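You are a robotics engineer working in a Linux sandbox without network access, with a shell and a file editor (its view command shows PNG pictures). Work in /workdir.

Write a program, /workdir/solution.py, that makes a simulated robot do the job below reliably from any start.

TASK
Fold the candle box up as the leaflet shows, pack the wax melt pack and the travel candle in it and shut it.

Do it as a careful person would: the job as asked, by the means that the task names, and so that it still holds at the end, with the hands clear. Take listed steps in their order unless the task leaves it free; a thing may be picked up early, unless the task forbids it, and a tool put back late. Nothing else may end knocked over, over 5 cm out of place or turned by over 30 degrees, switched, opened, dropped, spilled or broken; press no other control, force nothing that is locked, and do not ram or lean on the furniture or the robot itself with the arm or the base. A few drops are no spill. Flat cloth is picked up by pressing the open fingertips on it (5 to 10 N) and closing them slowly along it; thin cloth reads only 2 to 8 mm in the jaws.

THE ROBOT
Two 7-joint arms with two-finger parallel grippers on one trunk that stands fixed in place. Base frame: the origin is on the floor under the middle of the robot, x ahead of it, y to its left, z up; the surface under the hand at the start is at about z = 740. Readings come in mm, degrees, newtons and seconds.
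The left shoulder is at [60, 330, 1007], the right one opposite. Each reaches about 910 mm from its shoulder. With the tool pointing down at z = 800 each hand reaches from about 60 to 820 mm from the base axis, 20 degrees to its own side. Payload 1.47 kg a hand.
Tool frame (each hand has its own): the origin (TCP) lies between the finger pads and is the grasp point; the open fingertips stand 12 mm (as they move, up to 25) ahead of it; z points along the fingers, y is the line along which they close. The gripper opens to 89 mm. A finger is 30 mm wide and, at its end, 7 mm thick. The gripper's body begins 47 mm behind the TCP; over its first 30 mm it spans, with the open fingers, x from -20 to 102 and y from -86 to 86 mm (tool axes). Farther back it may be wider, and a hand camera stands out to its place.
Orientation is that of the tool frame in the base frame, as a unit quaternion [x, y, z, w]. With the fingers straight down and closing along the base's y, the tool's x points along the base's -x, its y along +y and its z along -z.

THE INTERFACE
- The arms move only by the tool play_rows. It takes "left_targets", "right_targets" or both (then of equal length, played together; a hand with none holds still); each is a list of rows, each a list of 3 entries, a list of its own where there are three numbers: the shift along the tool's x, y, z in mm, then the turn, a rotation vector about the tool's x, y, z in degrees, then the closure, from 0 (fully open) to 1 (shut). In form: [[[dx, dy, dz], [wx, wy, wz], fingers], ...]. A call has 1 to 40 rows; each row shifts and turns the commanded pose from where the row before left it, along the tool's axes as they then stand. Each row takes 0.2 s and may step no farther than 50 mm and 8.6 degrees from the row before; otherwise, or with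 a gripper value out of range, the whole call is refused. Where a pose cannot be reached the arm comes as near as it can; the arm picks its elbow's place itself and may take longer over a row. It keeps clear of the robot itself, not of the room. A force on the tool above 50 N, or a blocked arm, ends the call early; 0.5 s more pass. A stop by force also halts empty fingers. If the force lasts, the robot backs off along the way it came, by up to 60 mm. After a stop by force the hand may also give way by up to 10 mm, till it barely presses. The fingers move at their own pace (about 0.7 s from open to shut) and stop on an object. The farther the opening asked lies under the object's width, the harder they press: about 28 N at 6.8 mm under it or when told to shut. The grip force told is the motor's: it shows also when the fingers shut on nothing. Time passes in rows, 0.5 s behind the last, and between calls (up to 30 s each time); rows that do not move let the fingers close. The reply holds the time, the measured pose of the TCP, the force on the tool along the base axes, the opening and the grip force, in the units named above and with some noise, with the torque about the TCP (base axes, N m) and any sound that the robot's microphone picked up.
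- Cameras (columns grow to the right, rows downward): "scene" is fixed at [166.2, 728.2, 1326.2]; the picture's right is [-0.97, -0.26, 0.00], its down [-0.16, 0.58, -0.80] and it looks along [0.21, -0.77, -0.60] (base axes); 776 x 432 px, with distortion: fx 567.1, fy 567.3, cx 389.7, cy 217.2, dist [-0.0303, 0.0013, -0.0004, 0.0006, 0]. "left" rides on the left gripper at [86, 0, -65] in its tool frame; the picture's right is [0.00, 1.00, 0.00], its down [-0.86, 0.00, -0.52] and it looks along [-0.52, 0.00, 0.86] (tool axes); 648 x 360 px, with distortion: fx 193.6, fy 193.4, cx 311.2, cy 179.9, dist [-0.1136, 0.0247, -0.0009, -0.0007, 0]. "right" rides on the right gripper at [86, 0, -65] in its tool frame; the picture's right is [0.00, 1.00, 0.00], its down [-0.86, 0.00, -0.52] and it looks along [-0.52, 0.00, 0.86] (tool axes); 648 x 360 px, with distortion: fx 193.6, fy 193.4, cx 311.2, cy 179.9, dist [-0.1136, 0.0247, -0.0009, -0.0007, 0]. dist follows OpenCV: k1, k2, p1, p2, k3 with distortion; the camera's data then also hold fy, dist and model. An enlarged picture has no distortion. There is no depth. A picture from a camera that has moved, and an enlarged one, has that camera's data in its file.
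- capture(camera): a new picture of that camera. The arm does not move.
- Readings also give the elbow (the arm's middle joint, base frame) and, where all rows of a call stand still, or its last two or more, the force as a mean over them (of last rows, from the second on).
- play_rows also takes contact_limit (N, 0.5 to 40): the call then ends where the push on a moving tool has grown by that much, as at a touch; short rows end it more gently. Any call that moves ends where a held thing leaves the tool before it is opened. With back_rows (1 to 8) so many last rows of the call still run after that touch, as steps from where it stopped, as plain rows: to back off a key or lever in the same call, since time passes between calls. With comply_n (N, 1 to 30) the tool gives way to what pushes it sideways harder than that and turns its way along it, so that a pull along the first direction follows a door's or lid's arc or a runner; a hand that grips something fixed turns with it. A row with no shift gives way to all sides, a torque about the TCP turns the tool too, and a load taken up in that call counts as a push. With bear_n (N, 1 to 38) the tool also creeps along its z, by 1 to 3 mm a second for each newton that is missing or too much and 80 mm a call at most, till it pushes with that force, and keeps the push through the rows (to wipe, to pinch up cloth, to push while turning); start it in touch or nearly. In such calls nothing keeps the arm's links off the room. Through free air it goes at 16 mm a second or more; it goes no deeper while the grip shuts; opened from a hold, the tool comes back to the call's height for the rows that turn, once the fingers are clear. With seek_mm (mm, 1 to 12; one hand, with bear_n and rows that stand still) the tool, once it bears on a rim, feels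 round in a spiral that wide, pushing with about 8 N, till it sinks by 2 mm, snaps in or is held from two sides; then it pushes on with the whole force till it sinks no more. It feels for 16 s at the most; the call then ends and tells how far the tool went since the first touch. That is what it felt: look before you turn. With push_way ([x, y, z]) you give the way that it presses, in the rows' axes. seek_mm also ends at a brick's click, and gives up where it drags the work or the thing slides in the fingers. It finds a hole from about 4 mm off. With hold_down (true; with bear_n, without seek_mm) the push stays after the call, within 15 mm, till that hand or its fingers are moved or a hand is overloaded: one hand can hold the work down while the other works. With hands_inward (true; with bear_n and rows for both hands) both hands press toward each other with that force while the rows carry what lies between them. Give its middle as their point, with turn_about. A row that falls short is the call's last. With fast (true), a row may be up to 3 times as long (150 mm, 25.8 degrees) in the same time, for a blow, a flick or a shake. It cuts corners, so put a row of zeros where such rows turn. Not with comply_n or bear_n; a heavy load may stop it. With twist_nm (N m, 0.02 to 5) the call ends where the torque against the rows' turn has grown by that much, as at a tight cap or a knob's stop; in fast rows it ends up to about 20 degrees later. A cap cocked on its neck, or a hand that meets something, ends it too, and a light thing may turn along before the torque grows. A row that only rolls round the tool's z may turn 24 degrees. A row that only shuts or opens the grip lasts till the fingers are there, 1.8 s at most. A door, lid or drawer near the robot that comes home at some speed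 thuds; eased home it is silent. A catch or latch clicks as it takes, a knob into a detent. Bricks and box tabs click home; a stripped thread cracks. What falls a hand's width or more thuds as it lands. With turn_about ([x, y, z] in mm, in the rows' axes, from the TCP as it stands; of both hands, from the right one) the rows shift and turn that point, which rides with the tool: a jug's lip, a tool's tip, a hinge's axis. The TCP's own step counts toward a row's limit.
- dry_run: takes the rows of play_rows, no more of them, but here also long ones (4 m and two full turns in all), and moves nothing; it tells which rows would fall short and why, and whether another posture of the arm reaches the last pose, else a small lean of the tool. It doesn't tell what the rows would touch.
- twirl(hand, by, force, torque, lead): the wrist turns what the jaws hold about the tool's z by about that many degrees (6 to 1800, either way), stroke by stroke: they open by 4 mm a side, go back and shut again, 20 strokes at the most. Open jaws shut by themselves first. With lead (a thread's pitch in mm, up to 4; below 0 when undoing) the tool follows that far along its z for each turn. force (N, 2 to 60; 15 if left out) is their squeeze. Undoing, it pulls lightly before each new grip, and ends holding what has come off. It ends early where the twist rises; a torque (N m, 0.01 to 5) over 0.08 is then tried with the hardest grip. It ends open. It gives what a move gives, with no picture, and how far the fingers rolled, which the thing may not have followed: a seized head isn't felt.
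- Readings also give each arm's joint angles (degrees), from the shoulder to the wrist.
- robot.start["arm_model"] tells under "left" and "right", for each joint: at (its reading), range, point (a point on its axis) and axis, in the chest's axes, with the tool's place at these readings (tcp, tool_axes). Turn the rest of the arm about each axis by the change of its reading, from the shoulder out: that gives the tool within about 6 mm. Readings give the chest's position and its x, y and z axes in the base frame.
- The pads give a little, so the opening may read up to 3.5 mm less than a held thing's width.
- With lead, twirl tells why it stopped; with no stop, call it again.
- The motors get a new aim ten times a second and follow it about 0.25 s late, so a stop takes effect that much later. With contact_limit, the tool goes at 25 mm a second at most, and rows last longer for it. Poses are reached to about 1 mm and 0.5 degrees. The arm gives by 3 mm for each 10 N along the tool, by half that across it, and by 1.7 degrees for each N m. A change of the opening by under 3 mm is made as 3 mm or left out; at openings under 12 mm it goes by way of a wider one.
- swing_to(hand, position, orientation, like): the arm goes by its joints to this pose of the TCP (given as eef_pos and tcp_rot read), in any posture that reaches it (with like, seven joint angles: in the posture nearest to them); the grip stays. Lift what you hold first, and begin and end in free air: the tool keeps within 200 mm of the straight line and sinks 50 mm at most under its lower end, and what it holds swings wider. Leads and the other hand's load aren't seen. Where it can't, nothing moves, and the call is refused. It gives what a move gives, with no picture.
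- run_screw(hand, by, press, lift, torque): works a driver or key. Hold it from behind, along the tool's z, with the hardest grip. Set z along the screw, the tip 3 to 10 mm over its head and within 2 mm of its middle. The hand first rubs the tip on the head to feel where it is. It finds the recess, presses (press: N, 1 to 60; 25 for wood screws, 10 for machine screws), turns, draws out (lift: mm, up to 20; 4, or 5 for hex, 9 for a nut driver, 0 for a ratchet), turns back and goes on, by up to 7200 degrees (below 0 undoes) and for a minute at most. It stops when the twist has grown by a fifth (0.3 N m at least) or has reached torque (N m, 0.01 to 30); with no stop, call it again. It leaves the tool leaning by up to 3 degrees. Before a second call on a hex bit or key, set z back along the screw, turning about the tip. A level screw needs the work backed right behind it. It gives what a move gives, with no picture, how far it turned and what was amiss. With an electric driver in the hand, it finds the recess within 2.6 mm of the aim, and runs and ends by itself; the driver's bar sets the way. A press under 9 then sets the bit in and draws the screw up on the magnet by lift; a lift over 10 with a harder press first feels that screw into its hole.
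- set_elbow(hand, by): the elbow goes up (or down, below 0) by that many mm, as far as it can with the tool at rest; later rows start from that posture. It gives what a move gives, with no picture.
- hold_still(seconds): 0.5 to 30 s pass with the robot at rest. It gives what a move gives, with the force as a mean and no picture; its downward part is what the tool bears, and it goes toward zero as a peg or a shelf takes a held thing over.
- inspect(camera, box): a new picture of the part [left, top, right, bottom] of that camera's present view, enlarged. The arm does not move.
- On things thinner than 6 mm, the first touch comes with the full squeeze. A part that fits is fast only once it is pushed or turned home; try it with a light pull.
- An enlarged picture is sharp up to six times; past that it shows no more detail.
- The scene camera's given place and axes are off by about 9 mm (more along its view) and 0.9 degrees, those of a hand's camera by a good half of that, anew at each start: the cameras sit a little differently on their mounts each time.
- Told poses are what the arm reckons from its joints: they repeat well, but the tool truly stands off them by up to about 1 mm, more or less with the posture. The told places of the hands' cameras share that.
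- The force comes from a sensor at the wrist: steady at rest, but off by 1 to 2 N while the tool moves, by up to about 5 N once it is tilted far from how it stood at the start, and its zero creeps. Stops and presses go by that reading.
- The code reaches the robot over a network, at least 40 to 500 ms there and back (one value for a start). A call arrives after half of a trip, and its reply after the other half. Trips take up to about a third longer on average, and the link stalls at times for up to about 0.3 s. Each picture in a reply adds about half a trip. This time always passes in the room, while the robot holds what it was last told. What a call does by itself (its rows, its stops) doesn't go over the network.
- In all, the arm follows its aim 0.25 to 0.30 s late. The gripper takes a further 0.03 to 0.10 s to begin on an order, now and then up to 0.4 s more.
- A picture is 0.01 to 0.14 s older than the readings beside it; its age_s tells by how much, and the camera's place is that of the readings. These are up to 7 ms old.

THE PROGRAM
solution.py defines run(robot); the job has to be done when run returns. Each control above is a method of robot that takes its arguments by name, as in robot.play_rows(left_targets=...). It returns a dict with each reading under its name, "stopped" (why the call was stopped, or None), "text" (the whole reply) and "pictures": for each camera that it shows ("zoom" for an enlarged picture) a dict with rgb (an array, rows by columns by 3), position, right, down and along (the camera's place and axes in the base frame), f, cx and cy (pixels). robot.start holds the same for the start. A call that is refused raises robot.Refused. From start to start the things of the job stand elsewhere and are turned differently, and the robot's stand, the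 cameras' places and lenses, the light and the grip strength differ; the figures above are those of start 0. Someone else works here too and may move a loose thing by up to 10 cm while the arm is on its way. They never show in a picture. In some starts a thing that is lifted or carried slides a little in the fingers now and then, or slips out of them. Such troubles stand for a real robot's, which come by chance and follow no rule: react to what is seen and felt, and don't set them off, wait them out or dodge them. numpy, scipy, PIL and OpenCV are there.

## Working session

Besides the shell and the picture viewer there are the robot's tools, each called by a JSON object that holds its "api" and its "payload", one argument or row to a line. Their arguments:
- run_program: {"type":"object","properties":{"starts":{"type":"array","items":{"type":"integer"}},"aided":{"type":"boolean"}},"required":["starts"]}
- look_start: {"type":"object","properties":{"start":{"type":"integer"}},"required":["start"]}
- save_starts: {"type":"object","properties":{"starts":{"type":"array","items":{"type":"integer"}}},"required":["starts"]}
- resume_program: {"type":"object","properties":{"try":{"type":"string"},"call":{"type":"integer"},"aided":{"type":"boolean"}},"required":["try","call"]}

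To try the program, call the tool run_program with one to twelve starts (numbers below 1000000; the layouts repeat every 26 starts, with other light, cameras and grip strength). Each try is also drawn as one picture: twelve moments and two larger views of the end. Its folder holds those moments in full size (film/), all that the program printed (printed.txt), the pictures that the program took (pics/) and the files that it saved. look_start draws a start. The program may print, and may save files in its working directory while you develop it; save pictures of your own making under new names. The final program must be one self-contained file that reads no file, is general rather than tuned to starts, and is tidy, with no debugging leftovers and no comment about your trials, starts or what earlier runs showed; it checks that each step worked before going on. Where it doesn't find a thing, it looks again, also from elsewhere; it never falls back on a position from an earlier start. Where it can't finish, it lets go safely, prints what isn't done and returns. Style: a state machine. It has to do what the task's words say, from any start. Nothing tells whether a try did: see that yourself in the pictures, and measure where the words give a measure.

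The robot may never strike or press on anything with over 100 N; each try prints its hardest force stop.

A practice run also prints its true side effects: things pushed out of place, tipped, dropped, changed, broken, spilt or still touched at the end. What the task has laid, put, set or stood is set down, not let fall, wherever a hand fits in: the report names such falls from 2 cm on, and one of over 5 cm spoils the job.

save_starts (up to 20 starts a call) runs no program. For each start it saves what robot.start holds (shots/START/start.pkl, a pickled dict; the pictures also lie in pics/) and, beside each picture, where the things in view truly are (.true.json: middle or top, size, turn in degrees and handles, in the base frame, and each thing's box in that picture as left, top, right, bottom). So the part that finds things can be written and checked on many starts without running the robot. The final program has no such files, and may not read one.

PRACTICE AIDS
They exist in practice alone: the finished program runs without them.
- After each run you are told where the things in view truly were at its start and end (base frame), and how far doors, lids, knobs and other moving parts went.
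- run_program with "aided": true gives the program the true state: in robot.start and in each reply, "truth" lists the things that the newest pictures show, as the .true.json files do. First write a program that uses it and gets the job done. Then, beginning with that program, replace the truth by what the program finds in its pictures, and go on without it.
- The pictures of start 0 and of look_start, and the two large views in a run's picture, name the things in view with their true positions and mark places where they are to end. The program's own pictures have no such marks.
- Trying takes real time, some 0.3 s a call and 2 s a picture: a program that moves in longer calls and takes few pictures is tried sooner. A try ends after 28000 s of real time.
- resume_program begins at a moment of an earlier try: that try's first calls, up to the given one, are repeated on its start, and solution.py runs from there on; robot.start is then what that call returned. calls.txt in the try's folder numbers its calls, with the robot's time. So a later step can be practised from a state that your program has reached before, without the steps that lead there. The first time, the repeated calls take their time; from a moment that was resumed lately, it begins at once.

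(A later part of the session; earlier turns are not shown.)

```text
truly, at the end (base frame, mm): candle box middle [421.0, 50.0, 741.0], turned 22.0 degrees; wax melt pack middle [552.0, -231.0, 752.0], turned 91.0 degrees; candle box inside top [421.0, 52.0, 743.0], turned 22.0 degrees; travel candle middle [555.0, 75.0, 754.0], turned -55.0 degrees; candle box right lid wing middle [434.0, 230.0, 759.0], turned to 0.0 degrees (shut 90.0, open 0.0); candle box lid middle [362.0, 198.0, 759.0], turned to 17.0 degrees (shut 90.0, open 0.0); candle box lid flap middle [336.0, 263.0, 783.0], turned to 9.3 degrees (shut 90.0, open 0.0); candle box back wall middle [390.0, 128.0, 741.0], turned to -0.0 degrees (shut 90.0, open 0.0); candle box right back ear middle [472.0, 160.0, 742.0], turned to 0.0 degrees (shut 90.0, open 0.0); yellow t-shirt middle [388.0, 327.0, 791.0], its own corners (two of the hem, then the upper outer ends) [[319.0, 310.0, 741.0], [377.0, 280.0, 814.0], [381.0, 257.0, 763.0], [346.0, 418.0, 741.0]], the middle of its top edge [488.0, 302.0, 742.0], 19% lying open; candle box left lid wing middle [288.0, 171.0, 759.0], turned to -0.0 degrees (shut 90.0, open 0.0); candle box left back ear middle [308.0, 94.0, 742.0], turned to 0.1 degrees (shut 90.0, open 0.0); candle box right side middle [504.0, 83.0, 742.0], turned to 0.0 degrees (shut 90.0, open 0.0); candle box left side middle [339.0, 17.0, 742.0], turned to 0.0 degrees (shut 90.0, open 0.0); candle box front wall middle [452.0, -28.0, 742.0], turned to 0.1 degrees (shut 90.0, open 0.0); candle box wall top middle [461.0, -49.0, 742.0], turned to 0.0 degrees (shut 90.0, open 0.0)
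truly, parts that move: candle box back wall turns from 90 (shut) to 0 (open) degrees: 0.4 at the start, 0 to 0.4 on the way, -0 at the end; candle box lid turns from 90 (shut) to 0 (open) degrees: 0.2 at the start, -0.1 to 17 on the way, 17 at the end; candle box left back ear turns from 90 (shut) to 0 (open) degrees: -0 at the start, -0 to 0.1 on the way, 0.1 at the end; candle box inner wall turns from 90 (shut) to 0 (open) degrees: 0 at the start, 0 to 0 on the way, 0 at the end; candle box right back ear turns from 90 (shut) to 0 (open) degrees: -0 at the start, -0 to -0 on the way, 0 at the end; candle box left lid wing turns from 90 (shut) to 0 (open) degrees: -0 at the start, -0 to -0 on the way, -0 at the end; candle box wall top turns from 90 (shut) to 0 (open) degrees: 0 at the start, 0 to 0 on the way, 0 at the end; candle box left side turns from 90 (shut) to 0 (open) degrees: -0 at the start, -0 to -0 on the way, 0 at the end
The box is folded, packed and shut.

start 132: the program ran to its end; ended at 62 s after 32 calls; force stops 0; side effects: candle box lid is still touched; class tee is still touched; picture: runs/067_start132/film.png
truly, at the start (base frame, mm): candle box middle [404.0, 38.0, 742.0], turned 15.0 degrees; wax melt pack middle [552.0, -231.0, 752.0], turned 91.0 degrees; candle box inside top [404.0, 40.0, 743.0], turned 15.0 degrees; travel candle middle [553.0, 74.0, 754.0], turned -53.0 degrees; candle box right back ear middle [468.0, 141.0, 742.0], turned to -0.0 degrees (shut 90.0, open 0.0); candle box back wall middle [382.0, 119.0, 742.0], turned to 0.4 degrees (shut 90.0, open 0.0); towel middle [419.0, -361.0, 759.0], its own corners [[326.0, -364.0, 741.0], [409.0, -405.0, 741.0], [543.0, -382.0, 741.0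], [490.0, -356.0, 772.0]], 20% lying open; candle box right lid wing middle [437.0, 218.0, 743.0], turned to -0.0 degrees (shut 90.0, open 0.0); candle box right side middle [490.0, 61.0, 742.0], turned to -0.0 degrees (shut 90.0, open 0.0); candle box lid middle [362.0, 195.0, 743.0], turned to 0.2 degrees (shut 90.0, open 0.0); candle box left back ear middle [297.0, 96.0, 742.0], turned to -0.0 degrees (shut 90.0, open 0.0); candle box left lid wing middle [285.0, 177.0, 743.0], turned to -0.0 degrees (shut 90.0, open 0.0); candle box lid flap middle [343.0, 266.0, 744.0], turned to -0.0 degrees (shut 90.0, open 0.0); candle box right front ear middle [512.0, -21.0, 742.0], turned to 0.0 degrees (shut 90.0, open 0.0); candle box left side middle [319.0, 15.0, 742.0], turned to -0.0 degrees (shut 90.0, open 0.0); yellow t-shirt middle [390.0, 336.0, 768.0], its own corners (two of the hem, then the upper outer ends) [[327.0, 354.0, 742.0], [356.0, 267.0, 741.0], [386.0, 240.0, 741.0], [346.0, 418.0, 741.0]], the middle of its top edge [490.0, 315.0, 742.0], 21% lying open
truly, at the end (base frame, mm): candle box middle [395.0, 40.0, 741.0], turned 12.0 degrees; wax melt pack middle [552.0, -231.0, 752.0], turned 91.0 degrees; travel candle middle [553.0, 74.0, 754.0], turned -53.0 degrees; candle box lid middle [362.0, 198.0, 751.0], turned to 9.5 degrees (shut 90.0, open 0.0); candle box right lid wing middle [439.0, 216.0, 752.0], turned to 0.0 degrees (shut 90.0, open 0.0); candle box back wall middle [378.0, 122.0, 741.0], turned to -0.0 degrees (shut 90.0, open 0.0); candle box lid flap middle [347.0, 269.0, 764.0], turned to 0.1 degrees (shut 90.0, open 0.0); candle box right back ear middle [465.0, 139.0, 742.0], turned to 0.0 degrees (shut 90.0, open 0.0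); yellow t-shirt middle [408.0, 335.0, 782.0], its own corners (two of the hem, then the upper outer ends) [[342.0, 300.0, 742.0], [416.0, 276.0, 791.0], [404.0, 254.0, 757.0], [345.0, 417.0, 741.0]], the middle of its top edge [498.0, 312.0, 742.0], 19% lying open; candle box left lid wing middle [285.0, 184.0, 752.0], turned to -0.0 degrees (shut 90.0, open 0.0); candle box left back ear middle [292.0, 103.0, 742.0], turned to 0.1 degrees (shut 90.0, open 0.0); candle box right side middle [482.0, 58.0, 742.0], turned to 0.0 degrees (shut 90.0, open 0.0); candle box left side middle [308.0, 22.0, 742.0], turned to 0.0 degrees (shut 90.0, open 0.0); candle box right front ear middle [499.0, -25.0, 742.0], turned to 0.2 degrees (shut 90.0, open 0.0); folded yellow t-shirt middle [670.0, 328.0, 771.0], turned -89.0 degrees; candle box left front ear middle [326.0, -62.0, 742.0], turned to 0.1 degrees (shut 90.0, open 0.0)
truly, parts that move: candle box right back ear turns from 90 (shut) to 0 (open) degrees: -0 at the start, -0 to -0 on the way, 0 at the end; candle box back wall turns from 90 (shut) to 0 (open) degrees: 0.4 at the start, 0 to 0.4 on the way, -0 at the end; candle box right lid wing turns from 90 (shut) to 0 (open) degrees: -0 at the start, -0 to -0 on the way, 0 at the end; candle box right side turns from 90 (shut) to 0 (open) degrees: -0 at the start, -0 to -0 on the way, 0 at the end; candle box lid turns from 90 (shut) to 0 (open) degrees: 0.2 at the start, 0 to 9.5 on the way, 9.5 at the end; candle box left back ear turns from 90 (shut) to 0 (open) degrees: -0 at the start, -0 to 0.1 on the way, 0.1 at the end; candle box left lid wing turns from 90 (shut) to 0 (open) degrees: -0 at the start, -0 to -0 on the way, -0 at the end; candle box lid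 flap turns from 90 (shut) to 0 (open) degrees: -0 at the start, -0 to 10.2 on the way, 0.1 at the end
The box is folded, packed and shut.

start 56: the program ran to its end; ended at 68 s after 34 calls; force stops 0; side effects: candle box lid is still touched; class tee is still touched; picture: runs/067_start56/film.png
truly, at the start (base frame, mm): candle box middle [486.0, 121.0, 742.0], turned -2.0 degrees; wax melt pack middle [605.0, -100.0, 752.0], turned 5.0 degrees; candle box inside top [486.0, 123.0, 743.0], turned -2.0 degrees; travel candle middle [623.0, 175.0, 754.0], turned -58.0 degrees; towel middle [469.0, -261.0, 759.0], its own corners [[375.0, -264.0, 741.0], [459.0, -305.0, 741.0], [593.0, -282.0, 741.0], [540.0, -256.0, 772.0]], 20% lying open; candle box inner wall middle [481.0, -8.0, 742.0], turned to 0.0 degrees (shut 90.0, open 0.0); candle box wall top middle [482.0, 14.0, 742.0], turned to 0.0 degrees (shut 90.0, open 0.0); candle box front wall middle [483.0, 37.0, 742.0], turned to 0.1 degrees (shut 90.0, open 0.0); candle box left front ear middle [394.0, 39.0, 742.0], turned to 0.0 degrees (shut 90.0, open 0.0); candle box right front ear middle [571.0, 33.0, 742.0], turned to 0.0 degrees (shut 90.0, open 0.0); candle box left back ear middle [400.0, 207.0, 742.0], turned to -0.0 degrees (shut 90.0, open 0.0); candle box left lid wing middle [412.0, 288.0, 743.0], turned to 0.0 degrees (shut 90.0, open 0.0); candle box back wall middle [488.0, 205.0, 742.0], turned to 0.4 degrees (shut 90.0, open 0.0); candle box left side middle [397.0, 124.0, 742.0], turned to -0.0 degrees (shut 90.0, open 0.0); candle box lid middle [491.0, 283.0, 743.0], turned to 0.2 degrees (shut 90.0, open 0.0); candle box lid flap middle [493.0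, 357.0, 744.0], turned to -0.0 degrees (shut 90.0, open 0.0)
truly, at the end (base frame, mm): candle box middle [491.0, 131.0, 742.0], turned -5.0 degrees; wax melt pack middle [605.0, -100.0, 752.0], turned 5.0 degrees; travel candle middle [628.0, 176.0, 754.0], turned -60.0 degrees; candle box left lid wing middle [425.0, 297.0, 764.0], turned to 0.0 degrees (shut 90.0, open 0.0); candle box lid middle [504.0, 288.0, 763.0], turned to 21.9 degrees (shut 90.0, open 0.0); candle box lid flap middle [509.0, 354.0, 795.0], turned to 16.1 degrees (shut 90.0, open 0.0); yellow t-shirt middle [443.0, 430.0, 786.0], its own corners (two of the hem, then the upper outer ends) [[377.0, 452.0, 742.0], [444.0, 365.0, 770.0], [448.0, 355.0, 785.0], [396.0, 518.0, 741.0]], the middle of its top edge [542.0, 415.0, 742.0], 20% lying open; candle box back wall middle [498.0, 214.0, 741.0], turned to -0.1 degrees (shut 90.0, open 0.0); candle box left back ear middle [410.0, 221.0, 742.0], turned to 0.1 degrees (shut 90.0, open 0.0); candle box right lid wing middle [582.0, 284.0, 764.0], turned to -0.0 degrees (shut 90.0, open 0.0); candle box right back ear middle [586.0, 206.0, 742.0], turned to 0.1 degrees (shut 90.0, open 0.0); candle box left side middle [402.0, 138.0, 741.0], turned to 0.0 degrees (shut 90.0, open 0.0); candle box right side middle [579.0, 123.0, 742.0], turned to 0.0 degrees (shut 90.0, open 0.0); candle box front wall middle [484.0, 47.0, 742.0], turned to 0.0 degrees (shut 90.0, open 0.0); folded yellow t-shirt middle [720.0, 427.0, 771.0], turned -89.0 degrees; candle box wall top middle [482.0, 24.0, 742.0], turned to 0.0 degrees (shut 90.0, open 0.0)
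truly, parts that move: candle box inner wall turns from 90 (shut) to 0 (open) degrees: 0 at the start, 0 to 0 on the way, 0 at the end; candle box wall top turns from 90 (shut) to 0 (open) degrees: 0 at the start, 0 to 0 on the way, 0 at the end; candle box front wall turns from 90 (shut) to 0 (open) degrees: 0.1 at the start, 0 to 0.1 on the way, 0 at the end; candle box left front ear turns from 90 (shut) to 0 (open) degrees: 0 at the start, 0 to 0 on the way, 0 at the end; candle box right front ear turns from 90 (shut) to 0 (open) degrees: 0 at the start, 0 to 0 on the way, 0 at the end; candle box left back ear turns from 90 (shut) to 0 (open) degrees: -0 at the start, -0 to 0.1 on the way, 0.1 at the end; candle box left lid wing turns from 90 (shut) to 0 (open) degrees: 0 at the start, 0 to 0 on the way, 0 at the end; candle box back wall turns from 90 (shut) to 0 (open) degrees: 0.4 at the start, -0.1 to 0.4 on the way, -0.1 at the end
The box is folded, packed and shut.

start 82: the program ran to its end; ended at 60 s after 33 calls; force stops 0; side effects: class tee was pushed out of place; candle box back is still touched; candle box lid is still touched; class tee is still touched; picture: runs/067_start82/film.png
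truly, at the start (base frame, mm): candle box middle [486.0, 121.0, 742.0], turned -2.0 degrees; wax melt pack middle [605.0, -100.0, 752.0], turned 5.0 degrees; candle box inside top [486.0, 123.0, 743.0], turned -2.0 degrees; travel candle middle [623.0, 175.0, 754.0], turned -58.0 degrees; candle box left lid wing middle [412.0, 288.0, 743.0], turned to 0.0 degrees (shut 90.0, open 0.0); candle box left back ear middle [400.0, 207.0, 742.0], turned to -0.0 degrees (shut 90.0, open 0.0); candle box left front ear middle [394.0, 39.0, 742.0], turned to 0.0 degrees (shut 90.0, open 0.0); candle box inner wall middle [481.0, -8.0, 742.0], turned to 0.0 degrees (shut 90.0, open 0.0); candle box wall top middle [482.0, 14.0, 742.0], turned to 0.0 degrees (shut 90.0, open 0.0); candle box lid middle [491.0, 283.0, 743.0], turned to 0.2 degrees (shut 90.0, open 0.0); yellow t-shirt middle [440.0, 436.0, 768.0], its own corners (two of the hem, then the upper outer ends) [[377.0, 454.0, 742.0], [406.0, 367.0, 742.0], [435.0, 340.0, 741.0], [396.0, 518.0, 741.0]], the middle of its top edge [540.0, 415.0, 742.0], 20% lying open; candle box front wall middle [483.0, 37.0, 742.0], turned to 0.1 degrees (shut 90.0, open 0.0); candle box back wall middle [488.0, 205.0, 742.0], turned to 0.4 degrees (shut 90.0, open 0.0); candle box lid flap middle [493.0, 357.0, 744.0], turned to -0.0 degrees (shut 90.0, open 0.0); towel middle [469.0, -261.0, 759.0], its own corners [[375.0, -264.0, 741.0], [459.0, -305.0, 741.0], [593.0, -282.0, 741.0], [540.0, -256.0, 772.0]], 20% lying open; candle box left side middle [397.0, 124.0, 742.0], turned to -0.0 degrees (shut 90.0, open 0.0)
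truly, at the end (base frame, mm): candle box middle [493.0, 203.0, 741.0], turned -4.0 degrees; wax melt pack middle [605.0, -100.0, 752.0], turned 5.0 degrees; candle box inside top [493.0, 205.0, 743.0], turned -4.0 degrees; travel candle middle [628.0, 176.0, 754.0], turned -61.0 degrees; candle box left back ear middle [410.0, 292.0, 742.0], turned to 0.4 degrees (shut 90.0, open 0.0); candle box back wall middle [498.0, 287.0, 744.0], turned to 7.2 degrees (shut 90.0, open 0.0); candle box lid flap middle [507.0, 419.0, 816.0], turned to -1.7 degrees (shut 90.0, open 0.0); candle box left lid wing middle [424.0, 363.0, 779.0], turned to 0.0 degrees (shut 90.0, open 0.0); candle box lid middle [503.0, 356.0, 777.0], turned to 24.4 degrees (shut 90.0, open 0.0); yellow t-shirt middle [442.0, 460.0, 785.0], its own corners (two of the hem, then the upper outer ends) [[377.0, 455.0, 742.0], [431.0, 412.0, 784.0], [450.0, 407.0, 804.0], [396.0, 519.0, 741.0]], the middle of its top edge [542.0, 416.0, 743.0], 18% lying open; candle box left side middle [405.0, 209.0, 742.0], turned to 0.1 degrees (shut 90.0, open 0.0); candle box right lid wing middle [582.0, 353.0, 779.0], turned to -0.0 degrees (shut 90.0, open 0.0); candle box right back ear middle [587.0, 280.0, 742.0], turned to 0.3 degrees (shut 90.0, open 0.0); candle box right side middle [582.0, 197.0, 742.0], turned to 0.0 degrees (shut 90.0, open 0.0); candle box front wall middle [488.0, 119.0, 742.0], turned to 0.1 degrees (shut 90.0, open 0.0); candle box left front ear middle [399.0, 124.0, 742.0], turned to 0.1 degrees (shut 90.0, open 0.0)
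truly, parts that move: candle box left lid wing turns from 90 (shut) to 0 (open) degrees: 0 at the start, 0 to 0 on the way, 0 at the end; candle box left back ear turns from 90 (shut) to 0 (open) degrees: -0 at the start, -0 to 0.4 on the way, 0.4 at the end; candle box left front ear turns from 90 (shut) to 0 (open) degrees: 0 at the start, 0 to 0.1 on the way, 0.1 at the end; candle box inner wall turns from 90 (shut) to 0 (open) degrees: 0 at the start, 0 to 0 on the way, 0 at the end; candle box wall top turns from 90 (shut) to 0 (open) degrees: 0 at the start, 0 to 0 on the way, 0 at the end; candle box lid turns from 90 (shut) to 0 (open) degrees: 0.2 at the start, 0.2 to 24.4 on the way, 24.4 at the end; candle box front wall turns from 90 (shut) to 0 (open) degrees: 0.1 at the start, 0 to 0.1 on the way, 0.1 at the end; candle box back wall turns from 90 (shut) to 0 (open) degrees: 0.4 at the start, 0 to 7.2 on the way, 7.2 at the end
The box is folded, packed and shut.

start 108: the program ran to its end; ended at 78 s after 35 calls; force stops 0; side effects: class tee was pushed out of place; candle box lid is still touched; class tee is still touched; picture: runs/067_start108/film.png
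truly, at the start (base frame, mm): candle box middle [486.0, 121.0, 742.0], turned -2.0 degrees; wax melt pack middle [605.0, -100.0, 752.0], turned 6.0 degrees; candle box inside top [486.0, 123.0, 743.0], turned -2.0 degrees; travel candle middle [623.0, 176.0, 754.0], turned -58.0 degrees; candle box inner wall middle [481.0, -8.0, 742.0], turned to 0.0 degrees (shut 90.0, open 0.0); candle box wall top middle [482.0, 15.0, 742.0], turned to 0.0 degrees (shut 90.0, open 0.0); candle box front wall middle [483.0, 37.0, 742.0], turned to 0.1 degrees (shut 90.0, open 0.0); candle box left front ear middle [394.0, 39.0, 742.0], turned to 0.0 degrees (shut 90.0, open 0.0); towel middle [469.0, -261.0, 759.0], its own corners [[376.0, -264.0, 741.0], [459.0, -305.0, 741.0], [593.0, -282.0, 741.0], [540.0, -256.0, 772.0]], 20% lying open; candle box left lid wing middle [412.0, 288.0, 743.0], turned to 0.0 degrees (shut 90.0, open 0.0); candle box left back ear middle [400.0, 207.0, 742.0], turned to -0.0 degrees (shut 90.0, open 0.0); candle box right front ear middle [571.0, 33.0, 742.0], turned to 0.0 degrees (shut 90.0, open 0.0); candle box lid middle [491.0, 283.0, 743.0], turned to 0.2 degrees (shut 90.0, open 0.0); candle box back wall middle [488.0, 205.0, 742.0], turned to 0.4 degrees (shut 90.0, open 0.0); yellow t-shirt middle [440.0, 436.0, 768.0], its own corners (two of the hem, then the upper outer ends) [[377.0, 454.0, 742.0], [406.0, 367.0, 742.0], [435.0, 340.0, 741.0], [396.0, 518.0, 741.0]], the middle of its top edge [540.0, 415.0, 742.0], 20% lying open; candle box left side middle [397.0, 124.0, 742.0], turned to -0.0 degrees (shut 90.0, open 0.0)
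truly, at the end (base frame, mm): candle box middle [501.0, 140.0, 742.0], turned -2.0 degrees; wax melt pack middle [605.0, -100.0, 752.0], turned 6.0 degrees; travel candle middle [637.0, 178.0, 754.0], turned -66.0 degrees; candle box left lid wing middle [429.0, 302.0, 768.0], turned to 0.0 degrees (shut 90.0, open 0.0); candle box lid middle [507.0, 296.0, 766.0], turned to 25.1 degrees (shut 90.0, open 0.0); candle box lid flap middle [510.0, 359.0, 803.0], turned to 25.9 degrees (shut 90.0, open 0.0); yellow t-shirt middle [444.0, 428.0, 791.0], its own corners (two of the hem, then the upper outer ends) [[376.0, 452.0, 742.0], [442.0, 362.0, 794.0], [446.0, 358.0, 791.0], [396.0, 518.0, 741.0]], the middle of its top edge [538.0, 391.0, 744.0], 20% lying open; candle box left back ear middle [416.0, 226.0, 742.0], turned to 0.1 degrees (shut 90.0, open 0.0); candle box back wall middle [504.0, 223.0, 741.0], turned to -0.1 degrees (shut 90.0, open 0.0); candle box right lid wing middle [586.0, 295.0, 768.0], turned to -0.0 degrees (shut 90.0, open 0.0); candle box right back ear middle [593.0, 219.0, 742.0], turned to 0.0 degrees (shut 90.0, open 0.0); candle box left side middle [413.0, 143.0, 742.0], turned to 0.0 degrees (shut 90.0, open 0.0); candle box right side middle [590.0, 136.0, 742.0], turned to 0.0 degrees (shut 90.0, open 0.0); candle box front wall middle [498.0, 56.0, 742.0], turned to 0.0 degrees (shut 90.0, open 0.0); candle box left front ear middle [409.0, 58.0, 742.0], turned to 0.0 degrees (shut 90.0, open 0.0); candle box wall top middle [497.0, 33.0, 742.0], turned to -0.0 degrees (shut 90.0, open 0.0)
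truly, parts that move: candle box inner wall turns from 90 (shut) to 0 (open) degrees: 0 at the start, 0 to 0 on the way, 0 at the end; candle box wall top turns from 90 (shut) to 0 (open) degrees: 0 at the start, 0 to 0 on the way, -0 at the end; candle box front wall turns from 90 (shut) to 0 (open) degrees: 0.1 at the start, 0 to 0.1 on the way, 0 at the end; candle box left front ear turns from 90 (shut) to 0 (open) degrees: 0 at the start, 0 to 0.1 on the way, 0 at the end; candle box left lid wing turns from 90 (shut) to 0 (open) degrees: 0 at the start, 0 to 0 on the way, 0 at the end; candle box left back ear turns from 90 (shut) to 0 (open) degrees: -0 at the start, -0 to 0.1 on the way, 0.1 at the end; candle box right front ear turns from 90 (shut) to 0 (open) degrees: 0 at the start, 0 to 0 on the way, 0 at the end; candle box lid turns from 90 (shut) to 0 (open) degrees: 0.2 at the start, 0.1 to 25.1 on the way, 25.1 at the end
The box is folded, packed and shut.

start 134: the program ran to its end; ended at 50 s after 19 calls; force stops 0; side effects: none; picture: runs/067_start134/film.png
truly, at the start (base frame, mm): candle box middle [486.0, 121.0, 742.0], turned -2.0 degrees; wax melt pack middle [605.0, -100.0, 752.0], turned 6.0 degrees; candle box inside top [486.0, 123.0, 743.0], turned -2.0 degrees; travel candle middle [623.0, 176.0, 754.0], turned -58.0 degrees; candle box left lid wing middle [412.0, 288.0, 743.0], turned to 0.0 degrees (shut 90.0, open 0.0); candle box lid middle [491.0, 283.0, 743.0], turned to 0.2 degrees (shut 90.0, open 0.0); yellow t-shirt middle [440.0, 436.0, 768.0], its own corners (two of the hem, then the upper outer ends) [[377.0, 454.0, 742.0], [406.0, 367.0, 742.0], [435.0, 340.0, 741.0], [396.0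, 518.0, 741.0]], the middle of its top edge [540.0, 415.0, 742.0], 20% lying open; candle box lid flap middle [493.0, 357.0, 744.0], turned to -0.0 degrees (shut 90.0, open 0.0); candle box left back ear middle [400.0, 207.0, 742.0], turned to -0.0 degrees (shut 90.0, open 0.0); candle box back wall middle [488.0, 205.0, 742.0], turned to 0.4 degrees (shut 90.0, open 0.0); candle box right lid wing middle [570.0, 283.0, 743.0], turned to -0.0 degrees (shut 90.0, open 0.0); candle box right back ear middle [576.0, 201.0, 742.0], turned to -0.0 degrees (shut 90.0, open 0.0); candle box left side middle [397.0, 124.0, 742.0], turned to -0.0 degrees (shut 90.0, open 0.0); candle box left front ear middle [394.0, 39.0, 742.0], turned to 0.0 degrees (shut 90.0, open 0.0); candle box inner wall middle [481.0, -8.0, 742.0], turned to 0.0 degrees (shut 90.0, open 0.0); candle box wall top middle [482.0, 15.0, 742.0], turned to 0.0 degrees (shut 90.0, open 0.0)
truly, at the end (base frame, mm): candle box middle [487.0, 120.0, 742.0], turned -4.0 degrees; wax melt pack middle [605.0, -100.0, 752.0], turned 6.0 degrees; candle box inside top [487.0, 122.0, 743.0], turned -4.0 degrees; travel candle middle [624.0, 176.0, 754.0], turned -57.0 degrees; yellow t-shirt middle [439.0, 435.0, 765.0], its own corners (two of the hem, then the upper outer ends) [[376.0, 455.0, 742.0], [397.0, 367.0, 742.0], [444.0, 340.0, 741.0], [396.0, 518.0, 741.0]], the middle of its top edge [541.0, 415.0, 742.0], 21% lying open; candle box left lid wing middle [419.0, 290.0, 743.0], turned to 0.0 degrees (shut 90.0, open 0.0); candle box lid middle [497.0, 282.0, 743.0], turned to 0.2 degrees (shut 90.0, open 0.0); candle box lid flap middle [502.0, 356.0, 744.0], turned to -0.6 degrees (shut 90.0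, open 0.0); candle box left back ear middle [404.0, 209.0, 742.0], turned to -0.0 degrees (shut 90.0, open 0.0); candle box back wall middle [492.0, 204.0, 742.0], turned to 0.4 degrees (shut 90.0, open 0.0); candle box right lid wing middle [576.0, 280.0, 743.0], turned to -0.0 degrees (shut 90.0, open 0.0); candle box right back ear middle [580.0, 197.0, 742.0], turned to 0.0 degrees (shut 90.0, open 0.0); candle box left side middle [398.0, 126.0, 742.0], turned to -0.0 degrees (shut 90.0, open 0.0); candle box right side middle [575.0, 114.0, 742.0], turned to -0.0 degrees (shut 90.0, open 0.0); candle box front wall middle [481.0, 37.0, 742.0], turned to 0.1 degrees (shut 90.0, open 0.0); candle box left front ear middle [393.0, 41.0, 742.0], turned to 0.0 degrees (shut 90.0, open 0.0)
truly, parts that move: candle box left lid wing turns from 90 (shut) to 0 (open) degrees: 0 at the start, 0 to 0 on the way, 0 at the end; candle box lid turns from 90 (shut) to 0 (open) degrees: 0.2 at the start, 0.2 to 0.2 on the way, 0.2 at the end; candle box lid flap turns from 90 (shut) to 0 (open) degrees: -0 at the start, -0.6 to -0 on the way, -0.6 at the end; candle box left back ear turns from 90 (shut) to 0 (open) degrees: -0 at the start, -0 to -0 on the way, -0 at the end; candle box back wall turns from 90 (shut) to 0 (open) degrees: 0.4 at the start, 0.4 to 0.4 on the way, 0.4 at the end; candle box right lid wing turns from 90 (shut) to 0 (open) degrees: -0 at the start, -0 to -0 on the way, -0 at the end; candle box right back ear turns from 90 (shut) to 0 (open) degrees: -0 at the start, -0 to -0 on the way, 0 at the end; candle box left side turns from 90 (shut) to 0 (open) degrees: -0 at the start, -0 to -0 on the way, -0 at the end
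crease_near_side: play_rows was refused: the controller broke the call off; the robot may have moved.
Not done: crease near side and the steps after it.

start 77: the program ran to its end; ended at 57 s after 35 calls; force stops 0; side effects: candle box lid is still touched; class tee is still touched; picture: runs/067_start77/film.png
truly, at the start (base frame, mm): candle box middle [381.0, 40.0, 742.0], turned 19.0 degrees; wax melt pack middle [552.0, -136.0, 752.0], turned -45.0 degrees; candle box inside top [381.0, 42.0, 743.0], turned 19.0 degrees; travel candle middle [567.0, 142.0, 754.0], turned -103.0 degrees; yellow t-shirt middle [390.0, 336.0, 768.0], its own corners (two of the hem, then the upper outer ends) [[327.0, 354.0, 742.0], [356.0, 266.0, 742.0], [385.0, 240.0, 741.0], [346.0, 418.0, 741.0]], the middle of its top edge [490.0, 315.0, 742.0], 20% lying open; candle box right lid wing middle [401.0, 222.0, 743.0], turned to 0.0 degrees (shut 90.0, open 0.0); candle box right back ear middle [437.0, 148.0, 742.0], turned to -0.0 degrees (shut 90.0, open 0.0); candle box inner wall middle [424.0, -82.0, 742.0], turned to 0.0 degrees (shut 90.0, open 0.0); candle box wall top middle [416.0, -61.0, 742.0], turned to 0.0 degrees (shut 90.0, open 0.0); candle box lid middle [328.0, 193.0, 743.0], turned to 0.2 degrees (shut 90.0, open 0.0); candle box lid flap middle [303.0, 263.0, 744.0], turned to -0.0 degrees (shut 90.0, open 0.0); candle box front wall middle [409.0, -39.0, 742.0], turned to 0.0 degrees (shut 90.0, open 0.0); candle box right front ear middle [493.0, -11.0, 742.0], turned to -0.0 degrees (shut 90.0, open 0.0); folded yellow t-shirt middle [670.0, 327.0, 771.0], turned -89.0 degrees; candle box left front ear middle [326.0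, -69.0, 742.0], turned to 0.1 degrees (shut 90.0, open 0.0); candle box back wall middle [354.0, 119.0, 742.0], turned to 0.4 degrees (shut 90.0, open 0.0)
truly, at the end (base frame, mm): candle box middle [376.0, 53.0, 742.0], turned 17.0 degrees; wax melt pack middle [552.0, -136.0, 752.0], turned -45.0 degrees; travel candle middle [567.0, 142.0, 754.0], turned -103.0 degrees; candle box right lid wing middle [405.0, 228.0, 768.0], turned to 4.1 degrees (shut 90.0, open 0.0); candle box lid middle [330.0, 203.0, 766.0], turned to 24.8 degrees (shut 90.0, open 0.0); candle box lid flap middle [310.0, 266.0, 799.0], turned to 7.6 degrees (shut 90.0, open 0.0); candle box right back ear middle [436.0, 159.0, 742.0], turned to 0.4 degrees (shut 90.0, open 0.0); candle box back wall middle [351.0, 133.0, 741.0], turned to -0.1 degrees (shut 90.0, open 0.0); yellow t-shirt middle [384.0, 327.0, 789.0], its own corners (two of the hem, then the upper outer ends) [[314.0, 280.0, 766.0], [363.0, 270.0, 789.0], [386.0, 246.0, 769.0], [346.0, 418.0, 741.0]], the middle of its top edge [487.0, 308.0, 742.0], 20% lying open; candle box left lid wing middle [254.0, 182.0, 767.0], turned to -0.0 degrees (shut 90.0, open 0.0); candle box left back ear middle [267.0, 106.0, 742.0], turned to 0.4 degrees (shut 90.0, open 0.0); candle box right side middle [461.0, 79.0, 742.0], turned to 0.1 degrees (shut 90.0, open 0.0); candle box left side middle [292.0, 27.0, 742.0], turned to 0.2 degrees (shut 90.0, open 0.0); candle box front wall middle [401.0, -27.0, 742.0], turned to 0.0 degrees (shut 90.0, open 0.0); candle box right front ear middle [486.0, -2.0, 742.0], turned to -0.0 degrees (shut 90.0, open 0.0); candle box wall top middle [408.0, -49.0, 742.0], turned to -0.0 degrees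 (shut 90.0, open 0.0)
truly, parts that move: candle box right lid wing turns from 90 (shut) to 0 (open) degrees: 0 at the start, 0 to 4.1 on the way, 4.1 at the end; candle box right back ear turns from 90 (shut) to 0 (open) degrees: -0 at the start, -0 to 0.4 on the way, 0.4 at the end; candle box inner wall turns from 90 (shut) to 0 (open) degrees: 0 at the start, 0 to 0 on the way, 0 at the end; candle box wall top turns from 90 (shut) to 0 (open) degrees: 0 at the start, 0 to 0 on the way, -0 at the end; candle box lid turns from 90 (shut) to 0 (open) degrees: 0.2 at the start, -0.6 to 27.1 on the way, 24.8 at the end; candle box lid flap turns from 90 (shut) to 0 (open) degrees: -0 at the start, -0 to 9.9 on the way, 7.6 at the end; candle box front wall turns from 90 (shut) to 0 (open) degrees: 0 at the start, 0 to 0 on the way, 0 at the end; candle box right front ear turns from 90 (shut) to 0 (open) degrees: -0 at the start, -0 to -0 on the way, -0 at the end
The box is folded, packed and shut.

start 103: the program ran to its end; ended at 62 s after 33 calls; force stops 0; side effects: class tee was pushed out of place; candle box back is still touched; class tee is still touched; picture: runs/067_start103/film.png
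truly, at the start (base frame, mm): candle box middle [381.0, 40.0, 742.0], turned 19.0 degrees; wax melt pack middle [552.0, -136.0, 752.0], turned -45.0 degrees; candle box inside top [381.0, 42.0, 743.0], turned 19.0 degrees; travel candle middle [567.0, 142.0, 754.0], turned -103.0 degrees; candle box inner wall middle [424.0, -82.0, 742.0], turned to 0.0 degrees (shut 90.0, open 0.0); candle box wall top middle [416.0, -60.0, 742.0], turned to 0.0 degrees (shut 90.0, open 0.0); candle box front wall middle [409.0, -39.0, 742.0], turned to 0.0 degrees (shut 90.0, open 0.0); candle box right front ear middle [493.0, -11.0, 742.0], turned to -0.0 degrees (shut 90.0, open 0.0); towel middle [419.0, -361.0, 759.0], its own corners [[326.0, -364.0, 741.0], [409.0, -405.0, 741.0], [543.0, -382.0, 741.0], [490.0, -356.0, 772.0]], 20% lying open; candle box left front ear middle [326.0, -69.0, 742.0], turned to 0.1 degrees (shut 90.0, open 0.0); yellow t-shirt middle [390.0, 336.0, 768.0], its own corners (two of the hem, then the upper outer ends) [[327.0, 354.0, 742.0], [356.0, 266.0, 742.0], [385.0, 240.0, 741.0], [346.0, 418.0, 741.0]], the middle of its top edge [490.0, 315.0, 742.0], 20% lying open; box leaflet middle [739.0, -49.0, 873.0], turned -86.0 degrees; candle box right lid wing middle [401.0, 222.0, 743.0], turned to 0.0 degrees (shut 90.0, open 0.0); candle box lid middle [328.0, 193.0, 743.0], turned to 0.2 degrees (shut 90.0, open 0.0); candle box right back ear middle [437.0, 148.0, 742.0], turned to -0.0 degrees (shut 90.0, open 0.0); candle box right side middle [465.0, 69.0, 742.0], turned to -0.0 degrees (shut 90.0, open 0.0)
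truly, at the end (base frame, mm): candle box middle [377.0, 108.0, 741.0], turned 23.0 degrees; wax melt pack middle [552.0, -136.0, 752.0], turned -45.0 degrees; candle box inside top [376.0, 110.0, 743.0], turned 23.0 degrees; travel candle middle [567.0, 142.0, 754.0], turned -103.0 degrees; candle box back wall middle [344.0, 185.0, 744.0], turned to 8.7 degrees (shut 90.0, open 0.0); candle box right back ear middle [425.0, 220.0, 742.0], turned to 0.2 degrees (shut 90.0, open 0.0); candle box lid middle [316.0, 248.0, 779.0], turned to 24.1 degrees (shut 90.0, open 0.0); candle box lid flap middle [292.0, 306.0, 819.0], turned to -0.0 degrees (shut 90.0, open 0.0); candle box right lid wing middle [388.0, 281.0, 781.0], turned to 0.7 degrees (shut 90.0, open 0.0); yellow t-shirt middle [374.0, 359.0, 786.0], its own corners (two of the hem, then the upper outer ends) [[301.0, 311.0, 762.0], [345.0, 316.0, 809.0], [369.0, 297.0, 784.0], [345.0, 421.0, 741.0]], the middle of its top edge [477.0, 298.0, 744.0], 17% lying open; candle box right side middle [458.0, 143.0, 742.0], turned to 0.1 degrees (shut 90.0, open 0.0); candle box left back ear middle [263.0, 150.0, 742.0], turned to 0.2 degrees (shut 90.0, open 0.0); candle box left lid wing middle [243.0, 219.0, 781.0], turned to -0.0 degrees (shut 90.0, open 0.0); candle box left side middle [295.0, 73.0, 742.0], turned to 0.0 degrees (shut 90.0, open 0.0); candle box front wall middle [410.0, 31.0, 742.0], turned to 0.2 degrees (shut 90.0, open 0.0); candle box wall top middle [419.0, 10.0, 742.0], turned to 0.0 degrees (shut 90.0, open 0.0)
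truly, parts that move: candle box inner wall turns from 90 (shut) to 0 (open) degrees: 0 at the start, 0 to 0 on the way, 0 at the end; candle box wall top turns from 90 (shut) to 0 (open) degrees: 0 at the start, 0 to 0 on the way, 0 at the end; candle box front wall turns from 90 (shut) to 0 (open) degrees: 0 at the start, 0 to 0.2 on the way, 0.2 at the end; candle box right front ear turns from 90 (shut) to 0 (open) degrees: -0 at the start, -0 to 0.2 on the way, 0.2 at the end; candle box left front ear turns from 90 (shut) to 0 (open) degrees: 0.1 at the start, 0.1 to 0.1 on the way, 0.1 at the end; candle box right lid wing turns from 90 (shut) to 0 (open) degrees: 0 at the start, 0 to 0.7 on the way, 0.7 at the end; candle box lid turns from 90 (shut) to 0 (open) degrees: 0.2 at the start, -0 to 24.2 on the way, 24.1 at the end; candle box right back ear turns from 90 (shut) to 0 (open) degrees: -0 at the start, -0 to 0.2 on the way, 0.2 at the end
The box is folded, packed and shut.

start 129: the program ran to its end; ended at 90 s after 35 calls; force stops 0; side effects: candle box lid is still touched; class tee is still touched; picture: runs/067_start129/film.png
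truly, at the start (base frame, mm): candle box middle [381.0, 40.0, 742.0], turned 19.0 degrees; wax melt pack middle [552.0, -136.0, 752.0], turned -45.0 degrees; candle box inside top [381.0, 42.0, 743.0], turned 19.0 degrees; travel candle middle [567.0, 142.0, 754.0], turned -103.0 degrees; yellow t-shirt middle [390.0, 336.0, 768.0], its own corners (two of the hem, then the upper outer ends) [[327.0, 354.0, 742.0], [356.0, 266.0, 742.0], [385.0, 240.0, 741.0], [346.0, 418.0, 741.0]], the middle of its top edge [490.0, 315.0, 742.0], 20% lying open; candle box inner wall middle [424.0, -82.0, 742.0], turned to 0.0 degrees (shut 90.0, open 0.0); candle box right lid wing middle [401.0, 222.0, 743.0], turned to 0.0 degrees (shut 90.0, open 0.0); candle box wall top middle [416.0, -60.0, 742.0], turned to 0.0 degrees (shut 90.0, open 0.0); candle box front wall middle [409.0, -39.0, 742.0], turned to 0.0 degrees (shut 90.0, open 0.0); folded yellow t-shirt middle [670.0, 328.0, 771.0], turned -89.0 degrees; candle box left front ear middle [326.0, -69.0, 742.0], turned to 0.1 degrees (shut 90.0, open 0.0); candle box right back ear middle [437.0, 148.0, 742.0], turned to -0.0 degrees (shut 90.0, open 0.0); candle box right front ear middle [493.0, -11.0, 742.0], turned to -0.0 degrees (shut 90.0, open 0.0); candle box lid flap middle [303.0, 263.0, 744.0], turned to -0.0 degrees (shut 90.0, open 0.0); candle box lid middle [328.0, 193.0, 743.0], turned to 0.2 degrees (shut 90.0, open 0.0); folded yellow t-shirt middle [680.0, 332.0, 750.0], turned -91.0 degrees
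truly, at the end (base frame, mm): candle box middle [367.0, 52.0, 742.0], turned 17.0 degrees; wax melt pack middle [552.0, -136.0, 752.0], turned -45.0 degrees; travel candle middle [567.0, 142.0, 754.0], turned -103.0 degrees; candle box right lid wing middle [394.0, 230.0, 757.0], turned to 4.0 degrees (shut 90.0, open 0.0); candle box lid middle [320.0, 205.0, 755.0], turned to 13.4 degrees (shut 90.0, open 0.0); candle box right back ear middle [427.0, 157.0, 742.0], turned to 0.0 degrees (shut 90.0, open 0.0); candle box back wall middle [342.0, 132.0, 741.0], turned to -0.0 degrees (shut 90.0, open 0.0); candle box lid flap middle [299.0, 274.0, 772.0], turned to 1.1 degrees (shut 90.0, open 0.0); yellow t-shirt middle [381.0, 325.0, 784.0], its own corners (two of the hem, then the upper outer ends) [[322.0, 291.0, 772.0], [356.0, 277.0, 765.0], [376.0, 249.0, 751.0], [341.0, 418.0, 741.0]], the middle of its top edge [488.0, 312.0, 742.0], 20% lying open; candle box left lid wing middle [244.0, 184.0, 756.0], turned to 0.0 degrees (shut 90.0, open 0.0); candle box right side middle [452.0, 78.0, 742.0], turned to 0.0 degrees (shut 90.0, open 0.0); candle box left back ear middle [258.0, 105.0, 742.0], turned to 0.1 degrees (shut 90.0, open 0.0); candle box left side middle [282.0, 25.0, 742.0], turned to 0.0 degrees (shut 90.0, open 0.0); candle box right front ear middle [477.0, -3.0, 742.0], turned to 0.0 degrees (shut 90.0, open 0.0); candle box front wall middle [392.0, -28.0, 742.0], turned to -0.0 degrees (shut 90.0, open 0.0); candle box wall top middle [399.0, -50.0, 742.0], turned to 0.0 degrees (shut 90.0, open 0.0)
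truly, parts that move: candle box inner wall turns from 90 (shut) to 0 (open) degrees: 0 at the start, 0 to 0 on the way, 0 at the end; candle box right lid wing turns from 90 (shut) to 0 (open) degrees: 0 at the start, 0 to 4 on the way, 4 at the end; candle box wall top turns from 90 (shut) to 0 (open) degrees: 0 at the start, 0 to 0 on the way, 0 at the end; candle box front wall turns from 90 (shut) to 0 (open) degrees: 0 at the start, 0 to 0 on the way, -0 at the end; candle box left front ear turns from 90 (shut) to 0 (open) degrees: 0.1 at the start, 0.1 to 0.1 on the way, 0.1 at the end; candle box right back ear turns from 90 (shut) to 0 (open) degrees: -0 at the start, -0 to -0 on the way, 0 at the end; candle box right front ear turns from 90 (shut) to 0 (open) degrees: -0 at the start, -0 to -0 on the way, 0 at the end; candle box lid flap turns from 90 (shut) to 0 (open) degrees: -0 at the start, -0 to 1.5 on the way, 1.1 at the end
The box is folded, packed and shut.

start 155: the program ran to its end; ended at 59 s after 34 calls; force stops 0; side effects: class tee was pushed out of place; candle box lid is still touched; class tee is still touched; picture: runs/067_start155/film.png
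truly, at the start (base frame, mm): candle box middle [381.0, 40.0, 742.0], turned 19.0 degrees; wax melt pack middle [552.0, -136.0, 752.0], turned -45.0 degrees; candle box inside top [381.0, 42.0, 743.0], turned 19.0 degrees; travel candle middle [567.0, 142.0, 754.0], turned -103.0 degrees; towel middle [419.0, -361.0, 759.0], its own corners [[326.0, -364.0, 741.0], [409.0, -405.0, 741.0], [543.0, -382.0, 741.0], [490.0, -356.0, 772.0]], 20% lying open; candle box inner wall middle [424.0, -82.0, 742.0], turned to 0.0 degrees (shut 90.0, open 0.0); candle box wall top middle [416.0, -60.0, 742.0], turned to 0.0 degrees (shut 90.0, open 0.0); yellow t-shirt middle [390.0, 336.0, 768.0], its own corners (two of the hem, then the upper outer ends) [[327.0, 354.0, 742.0], [356.0, 266.0, 742.0], [385.0, 240.0, 741.0], [346.0, 418.0, 741.0]], the middle of its top edge [490.0, 315.0, 742.0], 20% lying open; candle box front wall middle [409.0, -39.0, 742.0], turned to 0.0 degrees (shut 90.0, open 0.0); candle box right front ear middle [493.0, -11.0, 742.0], turned to -0.0 degrees (shut 90.0, open 0.0); candle box right lid wing middle [401.0, 222.0, 743.0], turned to 0.0 degrees (shut 90.0, open 0.0); box leaflet middle [739.0, -49.0, 873.0], turned -86.0 degrees; candle box right back ear middle [437.0, 148.0, 742.0], turned to -0.0 degrees (shut 90.0, open 0.0); candle box left front ear middle [326.0, -69.0, 742.0], turned to 0.1 degrees (shut 90.0, open 0.0); candle box lid middle [328.0, 193.0, 743.0], turned to 0.2 degrees (shut 90.0, open 0.0); candle box lid flap middle [303.0, 263.0, 744.0], turned to -0.0 degrees (shut 90.0, open 0.0)
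truly, at the end (base frame, mm): candle box middle [326.0, 89.0, 741.0], turned -10.0 degrees; wax melt pack middle [552.0, -136.0, 752.0], turned -45.0 degrees; candle box inside top [326.0, 91.0, 743.0], turned -10.0 degrees; travel candle middle [567.0, 142.0, 754.0], turned -103.0 degrees; candle box lid middle [352.0, 243.0, 768.0], turned to 26.7 degrees (shut 90.0, open 0.0); candle box back wall middle [340.0, 172.0, 741.0], turned to -0.0 degrees (shut 90.0, open 0.0); candle box right lid wing middle [430.0, 232.0, 769.0], turned to 1.0 degrees (shut 90.0, open 0.0); candle box right back ear middle [427.0, 156.0, 742.0], turned to 0.4 degrees (shut 90.0, open 0.0); candle box lid flap middle [364.0, 308.0, 802.0], turned to 1.7 degrees (shut 90.0, open 0.0); yellow t-shirt middle [415.0, 339.0, 786.0], its own corners (two of the hem, then the upper outer ends) [[372.0, 288.0, 777.0], [412.0, 287.0, 793.0], [422.0, 258.0, 770.0], [346.0, 417.0, 741.0]], the middle of its top edge [505.0, 314.0, 742.0], 19% lying open; candle box left lid wing middle [275.0, 258.0, 769.0], turned to 0.0 degrees (shut 90.0, open 0.0); candle box left back ear middle [253.0, 186.0, 742.0], turned to 0.4 degrees (shut 90.0, open 0.0); candle box right side middle [413.0, 74.0, 742.0], turned to 0.1 degrees (shut 90.0, open 0.0); candle box left side middle [238.0, 104.0, 742.0], turned to 0.3 degrees (shut 90.0, open 0.0); candle box front wall middle [312.0, 6.0, 742.0], turned to 0.0 degrees (shut 90.0, open 0.0); candle box wall top middle [308.0, -16.0, 742.0], turned to 0.0 degrees (shut 90.0, open 0.0)
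truly, parts that move: candle box inner wall turns from 90 (shut) to 0 (open) degrees: 0 at the start, 0 to 0 on the way, 0 at the end; candle box wall top turns from 90 (shut) to 0 (open) degrees: 0 at the start, 0 to 0 on the way, 0 at the end; candle box front wall turns from 90 (shut) to 0 (open) degrees: 0 at the start, 0 to 0.1 on the way, 0 at the end; candle box right front ear turns from 90 (shut) to 0 (open) degrees: -0 at the start, -0 to -0 on the way, 0 at the end; candle box right lid wing turns from 90 (shut) to 0 (open) degrees: 0 at the start, 0 to 1 on the way, 1 at the end; candle box right back ear turns from 90 (shut) to 0 (open) degrees: -0 at the start, -0 to 0.4 on the way, 0.4 at the end; candle box left front ear turns from 90 (shut) to 0 (open) degrees: 0.1 at the start, 0.1 to 0.1 on the way, 0.1 at the end; candle box lid turns from 90 (shut) to 0 (open) degrees: 0.2 at the start, -1 to 26.7 on the way, 26.7 at the end
The box is folded, packed and shut.
```

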